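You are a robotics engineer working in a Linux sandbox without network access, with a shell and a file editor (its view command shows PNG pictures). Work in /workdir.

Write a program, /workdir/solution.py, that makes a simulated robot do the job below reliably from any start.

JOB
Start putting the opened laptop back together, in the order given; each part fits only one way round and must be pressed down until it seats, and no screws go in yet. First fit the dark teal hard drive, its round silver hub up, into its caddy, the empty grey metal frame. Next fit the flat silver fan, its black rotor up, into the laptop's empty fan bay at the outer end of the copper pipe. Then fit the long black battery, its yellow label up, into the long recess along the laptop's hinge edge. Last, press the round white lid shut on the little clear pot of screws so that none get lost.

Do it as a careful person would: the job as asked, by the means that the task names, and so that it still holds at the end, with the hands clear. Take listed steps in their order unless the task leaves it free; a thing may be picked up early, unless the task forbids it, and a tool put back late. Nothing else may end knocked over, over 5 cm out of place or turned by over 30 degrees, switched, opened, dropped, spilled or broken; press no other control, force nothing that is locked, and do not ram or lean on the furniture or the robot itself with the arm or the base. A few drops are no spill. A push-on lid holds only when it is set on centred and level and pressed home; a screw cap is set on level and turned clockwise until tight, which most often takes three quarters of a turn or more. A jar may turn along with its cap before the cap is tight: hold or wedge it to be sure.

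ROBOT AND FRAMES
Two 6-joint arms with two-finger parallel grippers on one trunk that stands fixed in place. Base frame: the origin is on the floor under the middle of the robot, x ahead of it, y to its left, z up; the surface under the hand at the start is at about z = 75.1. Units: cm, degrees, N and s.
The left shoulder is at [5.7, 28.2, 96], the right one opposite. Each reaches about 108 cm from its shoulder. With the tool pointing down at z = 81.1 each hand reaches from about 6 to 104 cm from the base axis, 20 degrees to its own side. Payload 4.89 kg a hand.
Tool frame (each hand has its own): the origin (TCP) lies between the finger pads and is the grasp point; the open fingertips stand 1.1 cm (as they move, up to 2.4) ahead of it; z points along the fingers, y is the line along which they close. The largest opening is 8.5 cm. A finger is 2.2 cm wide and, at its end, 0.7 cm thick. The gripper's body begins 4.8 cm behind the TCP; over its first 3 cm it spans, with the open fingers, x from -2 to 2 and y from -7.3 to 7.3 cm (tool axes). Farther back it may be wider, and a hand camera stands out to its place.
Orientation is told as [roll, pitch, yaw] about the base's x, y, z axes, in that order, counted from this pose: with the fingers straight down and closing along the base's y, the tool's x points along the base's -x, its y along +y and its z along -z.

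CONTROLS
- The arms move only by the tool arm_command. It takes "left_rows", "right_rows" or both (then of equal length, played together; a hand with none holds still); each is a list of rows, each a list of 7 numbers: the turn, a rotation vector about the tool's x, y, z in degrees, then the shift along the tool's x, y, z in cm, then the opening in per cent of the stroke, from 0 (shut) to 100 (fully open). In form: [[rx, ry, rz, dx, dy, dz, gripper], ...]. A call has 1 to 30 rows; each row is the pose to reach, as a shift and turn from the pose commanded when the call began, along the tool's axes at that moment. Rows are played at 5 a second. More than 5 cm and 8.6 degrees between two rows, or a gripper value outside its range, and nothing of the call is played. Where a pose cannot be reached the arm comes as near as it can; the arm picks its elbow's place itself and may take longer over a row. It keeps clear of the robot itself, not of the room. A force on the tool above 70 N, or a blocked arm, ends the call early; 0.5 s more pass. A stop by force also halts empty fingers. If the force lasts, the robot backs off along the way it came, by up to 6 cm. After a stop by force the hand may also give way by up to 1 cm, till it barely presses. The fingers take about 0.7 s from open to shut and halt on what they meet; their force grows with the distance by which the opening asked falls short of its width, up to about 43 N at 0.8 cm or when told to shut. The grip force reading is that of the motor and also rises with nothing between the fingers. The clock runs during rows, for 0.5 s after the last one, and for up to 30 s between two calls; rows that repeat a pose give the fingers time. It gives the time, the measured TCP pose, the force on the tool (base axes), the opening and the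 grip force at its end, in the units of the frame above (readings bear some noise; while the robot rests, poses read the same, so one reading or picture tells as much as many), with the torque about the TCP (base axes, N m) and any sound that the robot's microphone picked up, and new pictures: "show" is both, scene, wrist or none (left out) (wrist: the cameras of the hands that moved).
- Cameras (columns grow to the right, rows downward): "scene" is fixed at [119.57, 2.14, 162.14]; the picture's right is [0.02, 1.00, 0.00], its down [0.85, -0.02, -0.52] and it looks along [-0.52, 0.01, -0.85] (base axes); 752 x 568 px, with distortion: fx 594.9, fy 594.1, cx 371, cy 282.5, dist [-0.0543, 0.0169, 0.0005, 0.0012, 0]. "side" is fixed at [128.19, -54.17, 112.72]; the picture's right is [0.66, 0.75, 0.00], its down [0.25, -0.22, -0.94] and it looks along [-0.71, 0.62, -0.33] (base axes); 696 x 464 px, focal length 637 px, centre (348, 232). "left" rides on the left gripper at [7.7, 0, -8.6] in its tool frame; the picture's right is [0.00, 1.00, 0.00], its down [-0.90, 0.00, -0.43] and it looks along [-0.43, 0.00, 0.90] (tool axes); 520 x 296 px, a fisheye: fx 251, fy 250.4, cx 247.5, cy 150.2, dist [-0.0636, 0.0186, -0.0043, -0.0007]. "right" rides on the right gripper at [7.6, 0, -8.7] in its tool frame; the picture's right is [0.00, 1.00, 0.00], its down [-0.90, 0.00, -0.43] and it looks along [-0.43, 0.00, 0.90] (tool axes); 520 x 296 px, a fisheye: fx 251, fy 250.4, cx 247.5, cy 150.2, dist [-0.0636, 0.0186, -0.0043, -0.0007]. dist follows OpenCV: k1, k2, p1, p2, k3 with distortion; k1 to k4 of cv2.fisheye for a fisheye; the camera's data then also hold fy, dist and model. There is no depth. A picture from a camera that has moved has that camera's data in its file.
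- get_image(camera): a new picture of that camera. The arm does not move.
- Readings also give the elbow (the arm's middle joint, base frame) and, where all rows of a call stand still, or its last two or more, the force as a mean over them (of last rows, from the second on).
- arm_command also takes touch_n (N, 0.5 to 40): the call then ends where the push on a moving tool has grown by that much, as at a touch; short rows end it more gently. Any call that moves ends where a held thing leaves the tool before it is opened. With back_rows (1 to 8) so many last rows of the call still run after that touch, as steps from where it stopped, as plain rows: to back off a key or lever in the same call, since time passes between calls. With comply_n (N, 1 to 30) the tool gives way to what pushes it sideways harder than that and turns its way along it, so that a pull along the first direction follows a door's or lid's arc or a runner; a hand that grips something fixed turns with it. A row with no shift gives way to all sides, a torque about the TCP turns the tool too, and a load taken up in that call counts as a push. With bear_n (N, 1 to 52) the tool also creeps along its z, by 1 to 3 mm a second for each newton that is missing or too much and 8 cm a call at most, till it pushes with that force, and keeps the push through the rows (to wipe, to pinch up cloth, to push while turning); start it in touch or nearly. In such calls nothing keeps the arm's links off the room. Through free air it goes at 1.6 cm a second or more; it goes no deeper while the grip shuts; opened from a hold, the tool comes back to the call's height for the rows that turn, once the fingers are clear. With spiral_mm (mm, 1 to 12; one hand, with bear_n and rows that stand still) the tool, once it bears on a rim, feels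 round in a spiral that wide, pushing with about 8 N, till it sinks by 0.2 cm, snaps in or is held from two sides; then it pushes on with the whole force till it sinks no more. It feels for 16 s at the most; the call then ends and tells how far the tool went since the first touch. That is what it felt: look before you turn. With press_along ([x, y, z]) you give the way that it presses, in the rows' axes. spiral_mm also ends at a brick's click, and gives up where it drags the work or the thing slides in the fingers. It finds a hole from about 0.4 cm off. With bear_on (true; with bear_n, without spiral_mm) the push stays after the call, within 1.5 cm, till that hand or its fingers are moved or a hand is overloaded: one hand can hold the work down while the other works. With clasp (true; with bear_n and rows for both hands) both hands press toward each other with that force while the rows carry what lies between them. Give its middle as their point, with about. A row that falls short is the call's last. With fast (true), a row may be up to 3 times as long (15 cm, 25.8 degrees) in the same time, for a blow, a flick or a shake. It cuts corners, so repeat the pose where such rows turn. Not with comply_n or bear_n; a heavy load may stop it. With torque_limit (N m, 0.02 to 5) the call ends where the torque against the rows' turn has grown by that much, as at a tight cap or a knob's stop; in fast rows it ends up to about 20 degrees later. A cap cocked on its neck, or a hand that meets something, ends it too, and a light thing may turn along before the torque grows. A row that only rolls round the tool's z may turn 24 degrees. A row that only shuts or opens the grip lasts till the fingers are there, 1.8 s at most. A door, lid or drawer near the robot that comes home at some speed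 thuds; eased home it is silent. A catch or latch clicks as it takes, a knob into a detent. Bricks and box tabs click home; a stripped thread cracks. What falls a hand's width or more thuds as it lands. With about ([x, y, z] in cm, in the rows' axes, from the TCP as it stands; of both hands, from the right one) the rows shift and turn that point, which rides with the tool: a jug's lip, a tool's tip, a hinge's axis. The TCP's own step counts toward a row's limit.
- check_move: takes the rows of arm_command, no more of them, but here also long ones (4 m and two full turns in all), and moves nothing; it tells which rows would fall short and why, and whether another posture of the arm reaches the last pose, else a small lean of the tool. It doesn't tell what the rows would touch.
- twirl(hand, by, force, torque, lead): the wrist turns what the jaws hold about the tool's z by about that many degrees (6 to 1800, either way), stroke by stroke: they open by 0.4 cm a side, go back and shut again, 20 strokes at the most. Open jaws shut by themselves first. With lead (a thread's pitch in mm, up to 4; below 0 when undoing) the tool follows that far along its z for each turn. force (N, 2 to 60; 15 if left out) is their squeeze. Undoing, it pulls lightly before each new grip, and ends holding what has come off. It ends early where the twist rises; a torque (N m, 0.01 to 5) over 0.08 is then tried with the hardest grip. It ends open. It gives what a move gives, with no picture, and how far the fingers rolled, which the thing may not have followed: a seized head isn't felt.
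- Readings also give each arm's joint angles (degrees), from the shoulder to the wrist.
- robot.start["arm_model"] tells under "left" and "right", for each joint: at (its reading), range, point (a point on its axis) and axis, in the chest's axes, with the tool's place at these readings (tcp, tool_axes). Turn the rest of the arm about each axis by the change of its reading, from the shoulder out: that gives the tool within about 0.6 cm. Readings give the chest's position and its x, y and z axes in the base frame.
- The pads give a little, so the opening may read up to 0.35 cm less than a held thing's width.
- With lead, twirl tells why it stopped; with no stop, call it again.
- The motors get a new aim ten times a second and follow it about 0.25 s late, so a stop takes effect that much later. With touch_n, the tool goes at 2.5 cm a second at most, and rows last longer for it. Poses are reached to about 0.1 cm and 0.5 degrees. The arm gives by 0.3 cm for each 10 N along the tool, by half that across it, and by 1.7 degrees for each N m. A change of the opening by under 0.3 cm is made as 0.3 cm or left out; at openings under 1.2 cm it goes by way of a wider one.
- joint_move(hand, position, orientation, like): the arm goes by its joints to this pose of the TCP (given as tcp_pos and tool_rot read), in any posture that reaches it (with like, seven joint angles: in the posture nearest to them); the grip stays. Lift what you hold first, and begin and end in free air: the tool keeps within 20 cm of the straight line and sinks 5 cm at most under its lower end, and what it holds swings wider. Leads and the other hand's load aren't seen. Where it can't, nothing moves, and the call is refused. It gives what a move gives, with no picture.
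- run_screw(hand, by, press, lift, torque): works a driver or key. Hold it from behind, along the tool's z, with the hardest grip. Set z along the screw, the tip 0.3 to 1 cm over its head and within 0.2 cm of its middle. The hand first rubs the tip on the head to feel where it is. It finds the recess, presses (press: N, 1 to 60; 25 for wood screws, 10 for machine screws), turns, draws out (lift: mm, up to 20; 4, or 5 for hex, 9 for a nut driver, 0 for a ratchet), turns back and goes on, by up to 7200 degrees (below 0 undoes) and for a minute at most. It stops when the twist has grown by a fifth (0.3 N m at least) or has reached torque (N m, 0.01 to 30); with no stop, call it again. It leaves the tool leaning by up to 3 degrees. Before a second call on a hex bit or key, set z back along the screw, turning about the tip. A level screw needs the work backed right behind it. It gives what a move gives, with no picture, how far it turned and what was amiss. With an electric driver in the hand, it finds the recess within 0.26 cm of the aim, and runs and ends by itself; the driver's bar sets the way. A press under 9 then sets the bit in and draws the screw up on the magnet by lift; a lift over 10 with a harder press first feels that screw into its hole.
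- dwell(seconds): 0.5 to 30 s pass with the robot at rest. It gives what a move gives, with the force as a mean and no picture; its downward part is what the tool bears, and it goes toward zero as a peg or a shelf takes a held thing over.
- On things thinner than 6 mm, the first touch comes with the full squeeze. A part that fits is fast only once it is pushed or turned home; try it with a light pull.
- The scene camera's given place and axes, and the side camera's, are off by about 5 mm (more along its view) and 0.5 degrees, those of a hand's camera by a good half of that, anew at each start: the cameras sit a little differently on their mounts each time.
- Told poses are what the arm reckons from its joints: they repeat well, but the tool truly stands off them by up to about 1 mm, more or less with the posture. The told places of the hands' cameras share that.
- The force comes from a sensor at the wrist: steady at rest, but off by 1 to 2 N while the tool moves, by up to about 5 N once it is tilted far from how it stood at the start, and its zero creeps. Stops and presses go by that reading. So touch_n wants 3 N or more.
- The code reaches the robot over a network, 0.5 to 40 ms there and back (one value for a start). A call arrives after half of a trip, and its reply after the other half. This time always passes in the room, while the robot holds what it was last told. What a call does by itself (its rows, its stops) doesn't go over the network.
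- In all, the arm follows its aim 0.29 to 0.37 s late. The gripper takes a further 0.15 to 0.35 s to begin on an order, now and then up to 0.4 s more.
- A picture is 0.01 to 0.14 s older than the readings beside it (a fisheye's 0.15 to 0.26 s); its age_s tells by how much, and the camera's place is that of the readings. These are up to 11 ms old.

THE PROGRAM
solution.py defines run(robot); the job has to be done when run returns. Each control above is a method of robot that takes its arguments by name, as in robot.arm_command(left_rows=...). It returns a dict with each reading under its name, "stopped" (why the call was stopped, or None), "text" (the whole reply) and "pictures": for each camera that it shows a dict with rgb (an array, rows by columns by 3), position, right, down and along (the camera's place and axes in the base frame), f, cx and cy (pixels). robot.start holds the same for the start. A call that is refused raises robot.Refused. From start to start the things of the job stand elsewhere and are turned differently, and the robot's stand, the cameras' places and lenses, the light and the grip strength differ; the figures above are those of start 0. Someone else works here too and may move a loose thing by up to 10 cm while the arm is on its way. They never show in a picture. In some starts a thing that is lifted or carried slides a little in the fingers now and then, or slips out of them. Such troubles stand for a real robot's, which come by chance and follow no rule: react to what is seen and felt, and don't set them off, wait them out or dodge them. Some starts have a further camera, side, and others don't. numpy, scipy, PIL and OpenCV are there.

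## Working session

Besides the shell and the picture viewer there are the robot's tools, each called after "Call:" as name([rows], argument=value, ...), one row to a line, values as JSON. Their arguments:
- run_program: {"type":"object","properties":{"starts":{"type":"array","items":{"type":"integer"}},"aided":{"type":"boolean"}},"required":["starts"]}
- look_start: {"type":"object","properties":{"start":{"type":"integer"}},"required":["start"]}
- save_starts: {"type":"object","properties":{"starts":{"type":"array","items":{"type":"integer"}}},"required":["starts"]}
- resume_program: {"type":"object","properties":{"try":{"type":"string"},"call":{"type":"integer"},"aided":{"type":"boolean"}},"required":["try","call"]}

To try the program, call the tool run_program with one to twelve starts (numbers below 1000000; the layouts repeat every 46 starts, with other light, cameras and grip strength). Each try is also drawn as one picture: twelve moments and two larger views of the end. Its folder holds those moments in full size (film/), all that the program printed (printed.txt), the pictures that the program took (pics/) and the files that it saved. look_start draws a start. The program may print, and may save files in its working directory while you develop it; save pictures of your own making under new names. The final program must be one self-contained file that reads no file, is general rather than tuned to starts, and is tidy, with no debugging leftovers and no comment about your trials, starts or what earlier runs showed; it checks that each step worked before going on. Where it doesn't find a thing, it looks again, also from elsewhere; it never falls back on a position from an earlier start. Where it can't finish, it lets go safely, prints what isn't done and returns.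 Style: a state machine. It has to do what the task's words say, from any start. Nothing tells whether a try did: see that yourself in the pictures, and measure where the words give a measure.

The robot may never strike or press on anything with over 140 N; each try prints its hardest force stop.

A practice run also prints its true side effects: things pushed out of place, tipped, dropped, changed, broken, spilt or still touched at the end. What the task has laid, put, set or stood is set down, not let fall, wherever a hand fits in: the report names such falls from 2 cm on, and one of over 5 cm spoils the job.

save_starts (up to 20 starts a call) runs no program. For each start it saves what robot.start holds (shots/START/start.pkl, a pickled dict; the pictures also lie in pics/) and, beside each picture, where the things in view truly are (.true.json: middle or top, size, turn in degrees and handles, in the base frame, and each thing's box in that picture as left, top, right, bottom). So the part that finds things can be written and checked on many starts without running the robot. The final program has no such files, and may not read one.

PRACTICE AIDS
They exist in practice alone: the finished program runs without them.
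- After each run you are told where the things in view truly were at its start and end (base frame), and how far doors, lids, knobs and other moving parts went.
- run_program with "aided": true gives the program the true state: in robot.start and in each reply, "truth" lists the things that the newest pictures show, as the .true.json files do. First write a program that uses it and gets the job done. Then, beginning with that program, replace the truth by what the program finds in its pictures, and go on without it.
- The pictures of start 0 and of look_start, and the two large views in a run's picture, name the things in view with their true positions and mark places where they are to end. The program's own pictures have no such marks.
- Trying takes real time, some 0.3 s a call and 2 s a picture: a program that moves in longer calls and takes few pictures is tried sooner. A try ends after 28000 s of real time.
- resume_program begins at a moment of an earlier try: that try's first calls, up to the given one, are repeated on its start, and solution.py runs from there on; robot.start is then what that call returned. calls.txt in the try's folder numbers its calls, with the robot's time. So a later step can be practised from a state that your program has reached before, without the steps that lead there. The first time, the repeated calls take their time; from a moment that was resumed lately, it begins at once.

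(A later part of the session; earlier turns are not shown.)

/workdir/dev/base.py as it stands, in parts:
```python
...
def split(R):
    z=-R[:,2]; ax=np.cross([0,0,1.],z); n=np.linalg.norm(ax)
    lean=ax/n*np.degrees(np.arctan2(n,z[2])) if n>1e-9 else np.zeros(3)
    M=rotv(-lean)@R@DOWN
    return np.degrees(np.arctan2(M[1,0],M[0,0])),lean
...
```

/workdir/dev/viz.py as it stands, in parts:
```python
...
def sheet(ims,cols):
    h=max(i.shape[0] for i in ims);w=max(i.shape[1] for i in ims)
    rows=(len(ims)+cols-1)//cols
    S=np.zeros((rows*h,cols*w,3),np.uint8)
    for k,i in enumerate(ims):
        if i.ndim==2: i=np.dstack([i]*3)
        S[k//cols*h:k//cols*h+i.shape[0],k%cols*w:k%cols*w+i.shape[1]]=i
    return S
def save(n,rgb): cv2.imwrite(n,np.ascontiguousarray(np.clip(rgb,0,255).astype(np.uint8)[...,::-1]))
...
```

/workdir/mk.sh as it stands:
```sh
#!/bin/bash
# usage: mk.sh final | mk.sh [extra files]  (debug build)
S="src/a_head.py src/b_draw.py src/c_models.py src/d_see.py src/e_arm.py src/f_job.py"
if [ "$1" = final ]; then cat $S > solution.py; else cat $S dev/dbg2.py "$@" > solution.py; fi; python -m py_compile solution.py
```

```bash
cd /workdir && ls runs/044_start149/pics/*.png | xargs -n1 basename | tr '\n' ' ' | head -c 2500; cat dev/multi.py; cat dev/sub.py
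```

```text
000_left.png 000_right.png 000_scene.png 000_side.png 006_scene.png 010_left.png 014_left.png 017_left.png 021_left.png 025_left.png 028_left.png 038_left.png 042_left.png 046_left.png 053_left.png 055_left.png 058_left.png 063_left.png 073_left.png 076_left.png 080_left.png 090_left.png 093_left.png 097_left.png 107_left.png 110_left.png 119_right.png 122_right.png 126_right.png 129_right.png 139_right.png 142_right.png 150_left.png 159_left.png 163_left.png 166_left.png 175_left.png 178_left.png 182_left.png 190_left.png 194_left.png 202_right.png 211_right.png 214_right.png 222_left.png 230_left.png 234_left.png 237_left.png 246_left.png 249_left.png 252_left.png 262_left.png 265_left.png 268_left.png 271_left.png 281_left.png 284_left.png 287_left.png 290_left.png 300_left.png 303_left.png 306_left.png 310_left.png 319_left.png 322_left.png 325_left.png 329_left.png 338_left.png 341_left.png 344_left.png 348_left.png 357_left.png 360_left.png 363_left.png 367_left.png 376_left.png 379_left.png 382_left.png 386_left.png 389_left.png 392_left.png 401_left.png 404_left.png 408_left.png 411_left.png 420_left.png 423_left.png 426_left.png 430_left.png 439_left.png 442_left.png 445_left.png 448_left.png 458_left.png 461_left.png 464_left.png 467_left.png 477_left.png 480_left.png 483_left.png 486_left.png 495_left.png 498_left.png 501_left.png 505_left.png 514_left.png 517_left.png 520_left.png 523_left.png 533_left.png 536_left.png 539_left.png 542_left.png 551_left.png 554_left.png 557_left.png 561_left.png 570_left.png 573_left.png 576_left.png 579_left.png 582_left.png 585_left.png 595_left.png 598_left.png 601_left.png 604_left.png 613_left.png 616_left.png 619_left.png 623_left.png 632_left.png 635_left.png 638_left.png 641_left.png 650_left.png 654_left.png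 657_left.png 660_left.png 669_left.png 672_left.png 675_left.png 678_left.png 688_left.png 691_left.png 694_left.png 697_left.png 706_left.png 709_left.png 712_left.png 715_left.png 725_left.png 728_left.png 731_left.png 734_left.png 743_left.png 746_left.png 749_left.png 752_left.png 761_left.png 765_left.png 768_left.png # usage: multi.py zoom raw|fit RUN:i,j RUN:k ... -> tmp/a.png
import sys,subprocess
from PIL import Image
z,mode=sys.argv[1:3]; ims=[]
for a in sys.argv[3:]:
    r,i=a.split(':')
    for k in i.split(','):
        subprocess.run(['python','/workdir/dev/show.py',r,k,z]+(['raw'] if mode=='raw' else []))
        im=Image.open('/workdir/tmp/a.png').copy(); ims.append(im.crop((0,0,int(520*float(z)),int(296*float(z)))))
w,h=ims[0].size; c=max(1,1600//w); o=Image.new('RGB',(w*c,h*((len(ims)+c-1)//c)))
for n,im in enumerate(ims): o.paste(im,(n%c*w,n//c*h))
o.save('/workdir/tmp/a.png')
def sub(p,*pairs):
    s=open(p).read()
    for a,b in pairs:
        assert s.count(a)==1,(p,a,s.count(a)); s=s.replace(a,b)
    open(p,'w').write(s)
```

```bash
cd /workdir && cat > dev/sheet.py <<'E'
# usage: sheet.py RUN zoom cols n1,n2,... -> tmp/a.png (pictures from runs/RUN/pics)
import sys,glob
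from PIL import Image,ImageDraw
r,z,c,ns=sys.argv[1],float(sys.argv[2]),int(sys.argv[3]),sys.argv[4].split(',')
ims=[]
for n in ns:
    f=glob.glob(f'/workdir/runs/{r}/pics/{int(n):03d}_*.png')[0]
    im=Image.open(f).convert('RGB'); im=im.resize((int(520*z),int(296*z)),Image.LANCZOS); ImageDraw.Draw(im).text((4,4),f.split('/')[-1],fill='yellow'); ims.append(im)
w,h=ims[0].size; o=Image.new('RGB',(w*c,h*((len(ims)+c-1)//c)))
for n,im in enumerate(ims): o.paste(im,(n%c*w,n//c*h))
o.save('/workdir/tmp/a.png')
E
python dev/sheet.py 044_start149 1 3 25,28,38,42,46,53,55,58,63,73,76,80,90,93,97; cp tmp/a.png tmp/b.png;  python dev/sheet.py 044_start149 1 3 107,110,119,122,126,129,139,142,150,159,163,166,175,178,182; cp tmp/a.png tmp/c.png; python dev/sheet.py 044_start149 1 3 190,194,202,211,214,222,230,234,237,246,249,252,262,265,268
```

```text
(no output)
```

View /workdir/tmp/b.png

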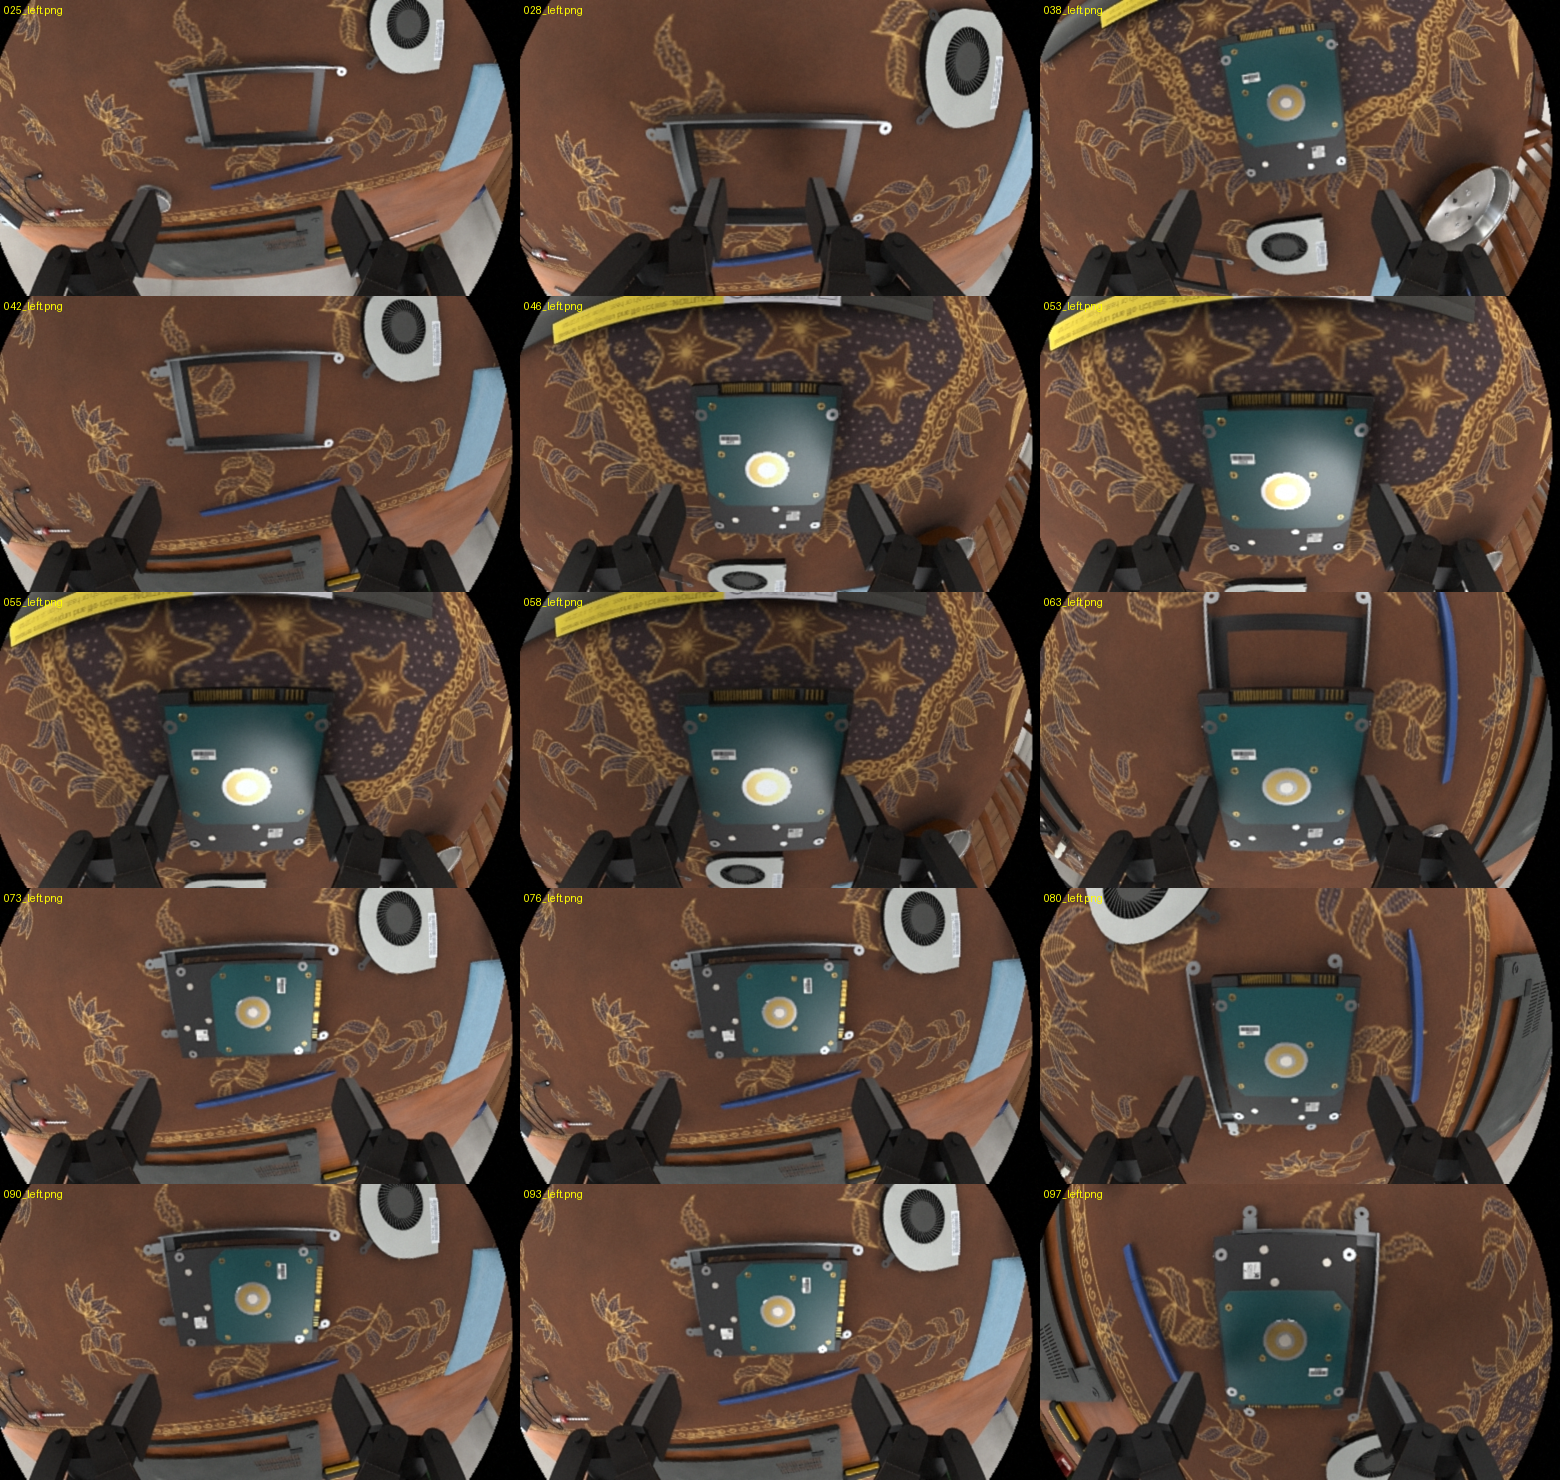

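View /workdir/tmp/c.png

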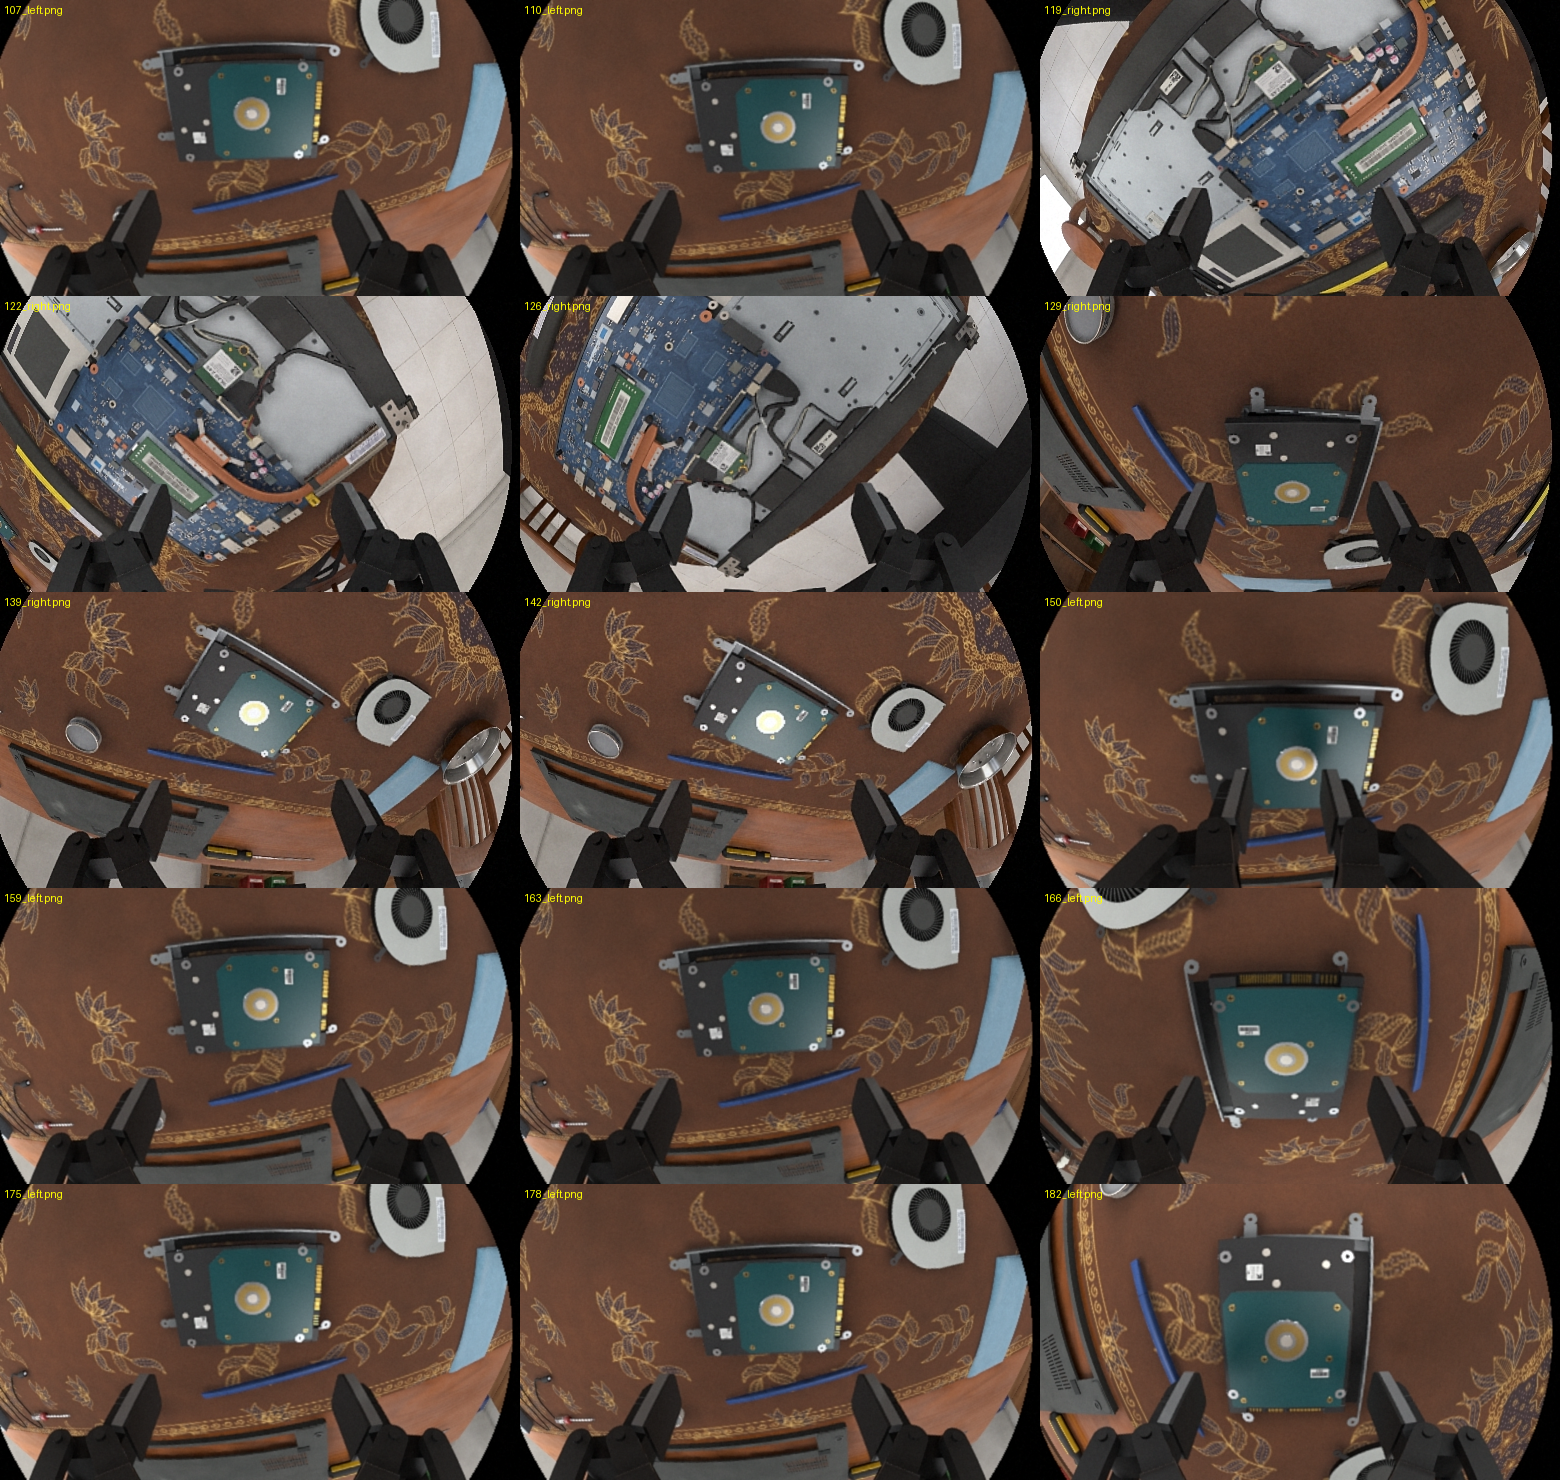

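View /workdir/tmp/a.png

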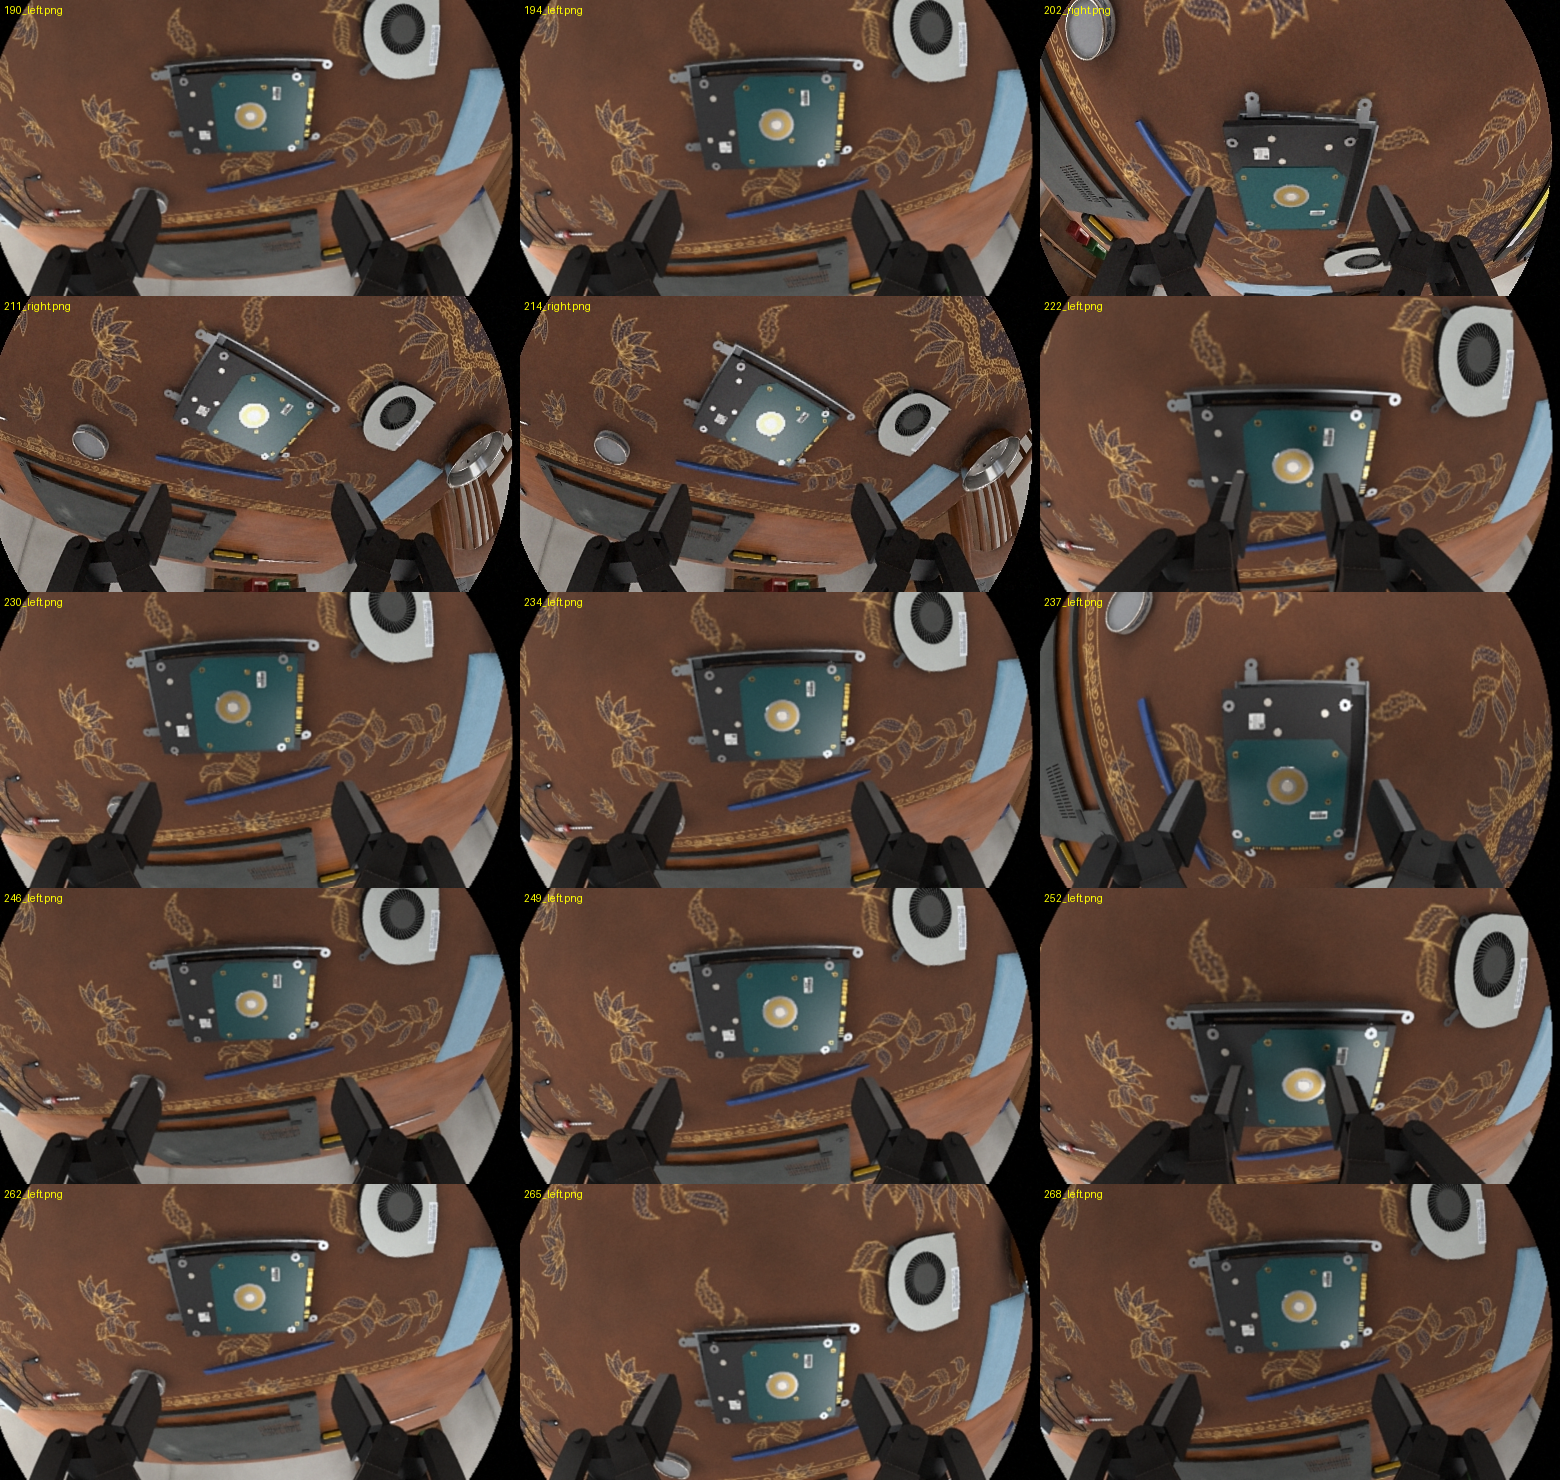

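```bash
cd /workdir && cp -r src src_v5; grep -h -A8 "JUDGE hard drive" runs/032_start*/trace.txt | grep -E "JUDGE hard|PRESS|PICK|SLIDE|push" | head -120; cat dev/x7.py
```

```text
t42 c20 JUDGE hard drive [left] miss (-17.14 12.23 -0.06 | 8.48 t0.0) snapped False
t42 c20 PICK hard drive [left] left hold 0 0 15 spare 20.9 1.4 aside None
t71 c42 JUDGE hard drive [left] miss (-0.19 1.03 0.40 | 2.50 t6.8) snapped False
t71 c42 PICK hard drive [left] left hold 0 0 15 spare 0.8 1.4 aside None
t88 c56 JUDGE hard drive [left] miss (-0.15 1.01 0.43 | 2.77 t7.1) snapped False
t88 c56 PICK hard drive [left] left hold 1 0 15 spare 2.4 3.3 aside None
t105 c70 JUDGE hard drive [left] miss (-0.19 0.97 0.44 | 3.00 t7.0) snapped False
t105 c70 PICK hard drive [left] left hold 0 0 15 spare 0.7 1.5 aside None
t122 c84 JUDGE hard drive [left] miss (-0.17 0.95 0.39 | 2.99 t6.9) snapped False
t122 c84 SLIDE hard drive [left] 
t140 c98 JUDGE hard drive [left] miss (-0.07 0.73 0.47 | 3.01 t6.7) snapped False
t140 c98 PICK hard drive [left] left hold 0 0 15 spare 0.5 1.5 aside None
t163 c116 JUDGE hard drive [left] miss (-0.04 -0.02 -0.06 | -0.25 t0.0) snapped False
t163 c116 PRESS hard drive [left] 
     push [3, 3] sank 0.00 True
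t180 c130 JUDGE hard drive [left] miss (0.07 0.04 -0.06 | -0.29 t0.0) snapped True
t188 c136 PICK lid [left] left hold 0 240 0 spare 12.7 16.8 aside None
t42 c20 JUDGE hard drive [left] miss (2.36 -10.07 -0.06 | -167.84 t0.0) snapped False
t46 c23 PICK hard drive [left] left hold 0 0 0 spare 14.6 -1.4 aside (80.98 24.01 75.10 | 25.09 t0.0)
t83 c47 JUDGE hard drive [left] miss (1.66 -16.41 -0.06 | -142.66 t0.0) snapped False
t83 c47 PICK hard drive [left] left hold 0 180 0 spare 5.0 10.4 aside None
t119 c71 JUDGE hard drive [left] miss (-0.86 0.02 0.39 | -0.19 t3.6) snapped False
t119 c71 PRESS hard drive [left] 
     push [7, 11, 15, 19, 23, 27, 4] sank 0.01 False
t149 c92 JUDGE hard drive [left] miss (-0.28 -0.01 0.34 | -0.06 t3.7) snapped False
t149 c92 PRESS hard drive [left] 
     push [9, 12, 16, 20, 22, 26, 5] sank 0.00 False
t177 c113 JUDGE hard drive [left] miss (-0.13 0.00 0.33 | 0.17 t3.7) snapped False
t177 c113 PRESS hard drive [left] 
     push [1, 4, 9, 5] sank 0.19 True
t199 c131 JUDGE hard drive [left] miss (-0.03 0.03 -0.06 | 0.21 t0.0) snapped True
t207 c137 PICK lid [left] left hold 0 240 0 spare 12.6 16.7 aside None
t42 c20 JUDGE hard drive [left] miss (16.23 -12.77 -0.06 | -158.76 t0.0) snapped False
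t46 c23 PICK hard drive [left] left hold 0 0 0 spare 14.5 -2.2 aside (79.02 23.97 75.10 | 24.98 t0.0)
t82 c48 JUDGE hard drive [left] miss (18.39 -18.36 -0.06 | -133.61 t0.0) snapped False
t82 c48 PICK hard drive [left] left hold 0 180 10 spare 4.5 2.4 aside None
t116 c71 JUDGE hard drive [left] miss (5.64 -6.46 0.33 | 2.39 t6.6) snapped False
t116 c71 PICK hard drive [left] left hold 0 180 10 spare 8.7 2.4 aside None
t143 c92 JUDGE hard drive [left] miss (0.67 -0.95 0.65 | 1.25 t2.9) snapped False
t143 c92 PICK hard drive [left] left hold 0 180 10 spare 2.7 2.4 aside None
t169 c113 JUDGE hard drive [left] miss (6.63 -6.17 0.34 | 2.54 t6.5) snapped False
t169 c113 PICK hard drive [left] left hold 0 180 10 spare 9.8 2.3 aside None
t195 c134 JUDGE hard drive [left] miss (3.49 -2.91 0.62 | 2.93 t4.3) snapped False
t195 c134 PICK hard drive [left] left hold 0 180 10 spare 6.0 2.4 aside None
t221 c155 JUDGE hard drive [left] miss (1.19 -1.73 0.57 | 3.48 t3.3) snapped False
t221 c155 PICK hard drive [left] left hold 0 180 10 spare 3.6 2.3 aside None
t247 c176 JUDGE hard drive [left] miss (-0.20 -0.35 0.36 | -3.26 t6.1) snapped False
t247 c176 PICK hard drive [left] left hold 0 180 10 spare 2.0 2.3 aside None
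t281 c200 JUDGE hard drive [left] miss (-0.02 -0.09 0.33 | 0.37 t5.5) snapped False
t281 c200 PRESS hard drive [left] 
     push [4, 7, 11, 13, 11, 12, 6] sank 0.53 True
t304 c219 JUDGE hard drive [left] miss (-0.03 -0.03 -0.06 | -0.21 t0.0) snapped True
t312 c225 PICK lid [left] left hold 0 240 0 spare 12.5 16.6 aside None
t43 c20 JUDGE hard drive [left] miss (14.04 4.57 -0.06 | -86.74 t0.0) snapped False
t43 c20 PICK hard drive [left] left hold 0 0 -10 spare 3.5 0.5 aside None
t76 c42 JUDGE hard drive [left] miss (3.60 1.24 0.55 | -0.04 t3.2) snapped False
t76 c42 PICK hard drive [left] left hold 0 180 15 spare 2.4 1.5 aside None
t104 c61 JUDGE hard drive [left] miss (0.06 -0.64 0.38 | 6.85 t5.5) snapped False
t104 c61 PICK hard drive [left] right hold 0 0 5 spare 2.4 1.0 aside None
t151 c88 JUDGE hard drive [right] miss (0.11 -0.65 0.39 | 6.77 t5.4) snapped False
t151 c88 PICK hard drive [right] right hold 1 0 5 spare 3.0 2.0 aside None
t172 c102 JUDGE hard drive [right] miss (0.11 -0.63 0.39 | 6.86 t5.5) snapped False
t172 c102 PICK hard drive [right] right hold 2 0 10 spare 2.4 1.1 aside None
t202 c122 JUDGE hard drive [right] miss (6.64 2.83 0.60 | 2.39 t7.8) snapped False
t202 c122 PICK hard drive [right] left hold 0 180 10 spare 6.4 0.2 aside None
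t243 c147 JUDGE hard drive [left] miss (1.43 1.57 0.62 | 0.87 t3.8) snapped False
t243 c147 PICK hard drive [left] right hold 0 0 15 spare 1.8 2.7 aside None
t282 c171 JUDGE hard drive [right] miss (0.20 -0.28 0.69 | -5.83 t0.4) snapped False
t282 c171 PICK hard drive [right] right hold 0 0 10 spare 1.6 1.8 aside None
t311 c192 JUDGE hard drive [right] miss (1.32 1.10 0.50 | 1.96 t3.1) snapped False
t311 c192 PICK hard drive [right] right hold 0 0 15 spare 1.7 2.8 aside None
t342 c213 JUDGE hard drive [right] miss (6.44 3.72 0.51 | 2.65 t7.1) snapped False
t342 c213 PICK hard drive [right] right hold 0 0 15 spare 1.0 2.6 aside None
t372 c234 JUDGE hard drive [right] miss (1.25 0.93 0.51 | 1.58 t3.2) snapped False
t372 c234 PICK hard drive [right] right hold 0 0 15 spare 1.5 2.7 aside None
t400 c254 JUDGE hard drive [right] miss (1.48 -0.50 0.50 | 0.30 t2.5) snapped False
t400 c254 PRESS hard drive [right] 
     push [7, 10, 13, 16, 20, 22, 25, 6] sank 0.03 False
t436 c277 JUDGE hard drive [right] miss (0.99 -0.30 0.49 | 0.31 t3.0) snapped False
t436 c277 PRESS hard drive [right] 
     push [7, 9, 12, 15, 19, 24, 25, 6] sank 0.03 False
t471 c299 JUDGE hard drive [right] miss (0.85 -0.24 0.52 | 1.80 t2.4) snapped False
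t471 c299 PRESS hard drive [right] 
     push [8, 11, 13, 16, 18, 22, 25, 7] sank 0.03 False
t504 c321 JUDGE hard drive [right] miss (0.57 -0.14 0.51 | 1.55 t2.3) snapped False
t504 c321 PRESS hard drive [right] 
     push [8, 11, 13, 16, 19, 22, 25, 2] sank 0.00 False
t535 c343 JUDGE hard drive [right] miss (0.36 -0.11 0.51 | 1.05 t2.3) snapped False
t535 c343 PRESS hard drive [right] 
     push [8, 11, 14, 17, 19, 22, 24, 28, 6] sank 0.01 False
t570 c366 JUDGE hard drive [right] miss (0.25 -0.08 0.51 | 0.70 t2.1) snapped False
t570 c366 PRESS hard drive [right] 
     push [6, 10, 13, 10, 12, 5] sank 0.49 True
t597 c386 JUDGE hard drive [right] miss (0.03 -0.01 -0.06 | -0.17 t0.0) snapped True
t605 c392 PICK lid [right] right hold 0 280 0 spare 21.4 19.4 aside None

def run(robot):
    import builtins
    R=Spy(robot); J=Job(R); rng=np.random.default_rng(int(abs(robot.start['left_tcp_pos'][0]*100+robot.start['right_tcp_pos'][1]*37)))
    try:
        J.survey()
        for S,N in PARTS:
          J.todo=[S]; J.next_step(); J.finished=[]; n=0; st=J.find; SUM.clear(); drop=''
          while st is not None:
            name=st.__name__; J.tries[name]+=1
            try:
              if J.tries['pick']>12 or J.tries['find']>20: raise Stuck('limit')
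              if name=='carry' and n<N:
                n+=1
                if ' '.join(SUM[-2:])!='f p' or len(SUM)>2: builtins.print(S.part.name,drop,' '.join(SUM))
                SUM.clear(); J.tries.clear(); J.failures.clear()
                seat=J.seated(); u=rng.uniform(0,1)**2*RANGE[S.part.name]
                way=(J.home.p-seat.p)*[1,1,0]; way/=np.linalg.norm(way)
                p=Pose.flat(*(seat.p[:2]+way[:2]*u+rng.normal(0,.6,2)),TABLE_Z+S.carry,seat.yaw+rng.normal(0,3))
                J.haul(p); drop='drop '+P(seat.inverse()@p); print('DROP',drop)
                J.let_go(); SUM.clear(); st=J.find
              else: st=st()
            except Slipped: st=J.let_go
            except Stuck as e:
              builtins.print(S.part.name,drop,' '.join(SUM),'STUCK',e); SUM.clear()
              if J.held is not None: J.let_go()
              break
          builtins.print(S.part.name,'end after',n,drop,' '.join(SUM))
    except Exception: traceback.print_exc()
    dump()
RANGE={"hard drive":9,"fan":24,"battery":4,"lid":4}
PARTS=((STEPS[2],10),(STEPS[3],8))
```

```bash
cd /workdir && cat > dev/x12.py <<'E'

# experiment: wider slack for the drive, stop after the drive
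STEPS[0].slack=(3.0,1.4,1.0)
STEPS=STEPS[:1]
E
./mk.sh dev/x12.py
```

```text
(no output)
```

Call:
resume_program(try="044_start149", call=62)

```text
start 149: the program ran to its end; ended at 401 s after 201 calls; force stops 0; side effects: none; picture: runs/045_start149/film.png
truly, at the start (base frame, cm): drive caddy middle [91.0, 3.7, 75.4], turned -103.0 degrees; opened laptop middle [44.6, 13.3, 76.5], turned -89.0 degrees; screw pot middle [55.3, -9.0, 76.1], turned -90.0 degrees; hard drive middle [74.0, 18.0, 75.4], turned 0.0 degrees; solid state drive middle [70.5, -33.0, 75.4], turned -98.0 degrees; screw pot lid middle [52.0, -18.0, 75.4], turned -90.0 degrees; 4 GB memory module middle [50.9, 21.2, 76.6], turned -89.0 degrees; steel parts dish middle [85.0, 33.0, 76.6], turned -90.0 degrees; laptop battery middle [63.6, 11.4, 75.5], turned -90.0 degrees; heat sink screw middle [45.4, 24.3, 76.7], turned -89.0 degrees; toothbrush middle [49.9, -8.3, 75.8], turned 23.0 degrees; heat sink screw middle [45.3, 19.2, 76.7], turned -89.0 degrees; 8 GB memory module middle [77.0, -40.0, 75.2], turned -78.0 degrees; fan rotor middle [86.0, 16.0, 75.4], turned to 0.0 degrees (shut 0.0, open 360.0); copper heat sink middle [42.3, 24.5, 76.6], turned -89.0 degrees; laptop fan middle [86.6, 15.8, 75.4], turned -90.0 degrees
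truly, at the end (base frame, cm): drive caddy middle [90.1, 3.8, 75.4], turned -103.0 degrees; opened laptop middle [44.6, 13.3, 76.5], turned -89.0 degrees; screw pot middle [55.3, -9.0, 76.1], turned -90.0 degrees; copper heat sink middle [42.3, 24.5, 76.6], turned -89.0 degrees; 4 GB memory module middle [50.9, 21.2, 76.6], turned -89.0 degrees; wireless card middle [41.8, 18.1, 76.7], turned -89.0 degrees; solid state drive middle [70.5, -33.0, 75.4], turned -98.0 degrees; screw pot lid middle [52.0, -18.0, 75.4], turned -90.0 degrees; laptop charger cord middle [69.3, -72.2, 77.6]; laptop screen lid middle [44.7, 13.3, 75.3], turned to -0.0 degrees (shut 0.0, open 130.0); 8 GB memory module middle [77.0, -40.0, 75.2], turned -78.0 degrees
truly, parts that move: fan rotor turns from 0 (shut) to 360 (open) degrees: 0 at the start, 0 to 0 on the way, 0 at the end; laptop screen lid turns from 0 (shut) to 130 (open) degrees: -0 at the start, -0 to -0 on the way, -0 at the end
hard drive f P f P f P f P f P f P f p shut f
```

```bash
cd /workdir && grep -v "^     v" runs/045_start149/trace.txt
```

```text
t0 c0 SURVEY hard drive [left] 
t132 c15 FIND hard drive [left] 
t186 c46 JUDGE hard drive [left] miss (0.20 1.04 0.41 | -0.21 t6.0) snapped False
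t186 c46 PRESS hard drive [left] 
     feel True off goal (0.07 -0.02 0.50 | 0.40 t0.3) tip 1.07 F [-0.2 -0.5  1.1] w 3.47
     push [7, 10, 13, 16, 20, 23, 6] sank 0.00 False
t209 c60 FIND hard drive [left] 
t216 c67 JUDGE hard drive [left] miss (0.11 0.68 0.37 | -0.02 t6.2) snapped False
t216 c67 PRESS hard drive [left] 
     feel True off goal (0.04 0.02 0.51 | 0.15 t0.1) tip 1.04 F [0.4 0.1 1.5] w 3.51
     push [7, 10, 13, 16, 20, 23, 24, 30, 5] sank 0.04 False
      >> t241 STOP stopped in row 3 (left hand): the held thing left the tool; the commanded pose is now the measured o
t242 c84 FIND hard drive [left] 
t249 c91 JUDGE hard drive [left] miss (0.17 0.49 0.34 | -0.00 t6.1) snapped False
t249 c91 PRESS hard drive [left] 
     feel True off goal (0.06 0.02 0.55 | -0.03 t0.1) tip 1.06 F [ 0.5 -0.2  1. ] w 3.55
     push [6, 10, 13, 16, 19, 24, 27, 5] sank -0.03 False
      >> t272 STOP stopped in row 3 (left hand): the held thing left the tool; the commanded pose is now the measured o
t273 c107 FIND hard drive [left] 
t279 c114 JUDGE hard drive [left] miss (0.10 0.37 0.34 | -0.02 t5.8) snapped False
t279 c114 PRESS hard drive [left] 
     feel True off goal (0.08 0.02 0.54 | 0.08 t0.1) tip 1.04 F [-0.3 -0.5  1.4] w 3.47
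     push [8, 11, 14, 17, 20, 22, 26, 5] sank 0.00 False
t302 c129 FIND hard drive [left] 
t308 c136 JUDGE hard drive [left] miss (0.05 0.24 0.35 | 0.03 t5.6) snapped False
t308 c136 PRESS hard drive [left] 
     feel True off goal (0.04 0.01 0.53 | -0.15 t0.3) tip 1.04 F [-0.3  0.   1.9] w 3.55
      >> t330 STOP stopped in row 6 (left hand): the held thing left the tool; the commanded pose is now the measured o
     push [7, 11, 14, 17, 20, 23, 27, 1] sank 0.01 False
t331 c151 FIND hard drive [left] 
t338 c158 JUDGE hard drive [left] miss (0.08 0.20 0.35 | -0.05 t5.7) snapped False
t338 c158 PRESS hard drive [left] 
     feel True off goal (0.08 -0.01 0.54 | 0.29 t0.2) tip 1.04 F [ 0.1 -0.4  1.1] w 3.47
     push [8, 11, 14, 18, 21, 24, 27, 4] sank 0.00 False
t360 c173 FIND hard drive [left] 
t366 c180 JUDGE hard drive [left] miss (0.01 0.13 0.31 | -0.13 t5.5) snapped False
t366 c180 PLAN hard drive [left] 
t366 c180 PICK hard drive [left] left hold 0 0 5 spare 2.6 0.2 aside None
     feel True off goal (0.02 0.00 0.24 | 0.07 t0.4) tip 0.41 F [0.1 0.3 1.4] w 8.11
      >> t381 heard: snap
t381 c189 LET_GO hard drive [left] held None w 6.04
t385 c191 FIND hard drive [left] 
t394 c198 JUDGE hard drive [left] miss (0.02 0.03 -0.06 | 0.04 t0.0) snapped True
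END t401
```

```bash
cd /workdir && cat runs/044_start145/printed.txt; grep -v "arm_command$\|get_image$" runs/044_start145/calls.txt | head; ls runs/044_start145/pics/*.png | xargs -n1 basename | tr '\n' ' '
```

```text
000_left.png 000_right.png 000_scene.png 000_side.png 006_scene.png 010_left.png 014_left.png 017_left.png 021_left.png 025_left.png 034_right.png 038_right.png 042_right.png 046_right.png 051_right.png 053_right.png 056_right.png 066_right.png 070_right.png 073_right.png 081_right.png 083_right.png 093_right.png 096_right.png 100_right.png 106_right.png 108_right.png 110_right.png 114_right.png 117_right.png 133_right.png 154_right.png 157_right.png 161_right.png 172_right.png 175_right.png 179_right.png 182_right.png 185_right.png 189_right.png 197_left.png 203_left.png 205_left.png 208_left.png 212_left.png 215_left.png 235_left.png 238_left.png 247_left.png 250_left.png 253_left.png 257_left.png 260_left.png 263_left.png 270_left.png 272_left.png 274_left.png 281_left.png 285_left.png 288_left.png 291_left.png 294_left.png 299_left.png 301_left.png 303_left.png 305_left.png 308_left.png 324_left.png 327_left.png 337_left.png 340_left.png 343_left.png 346_left.png 353_left.png 355_left.png 357_left.png 359_left.png 362_left.png 378_left.png 
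```

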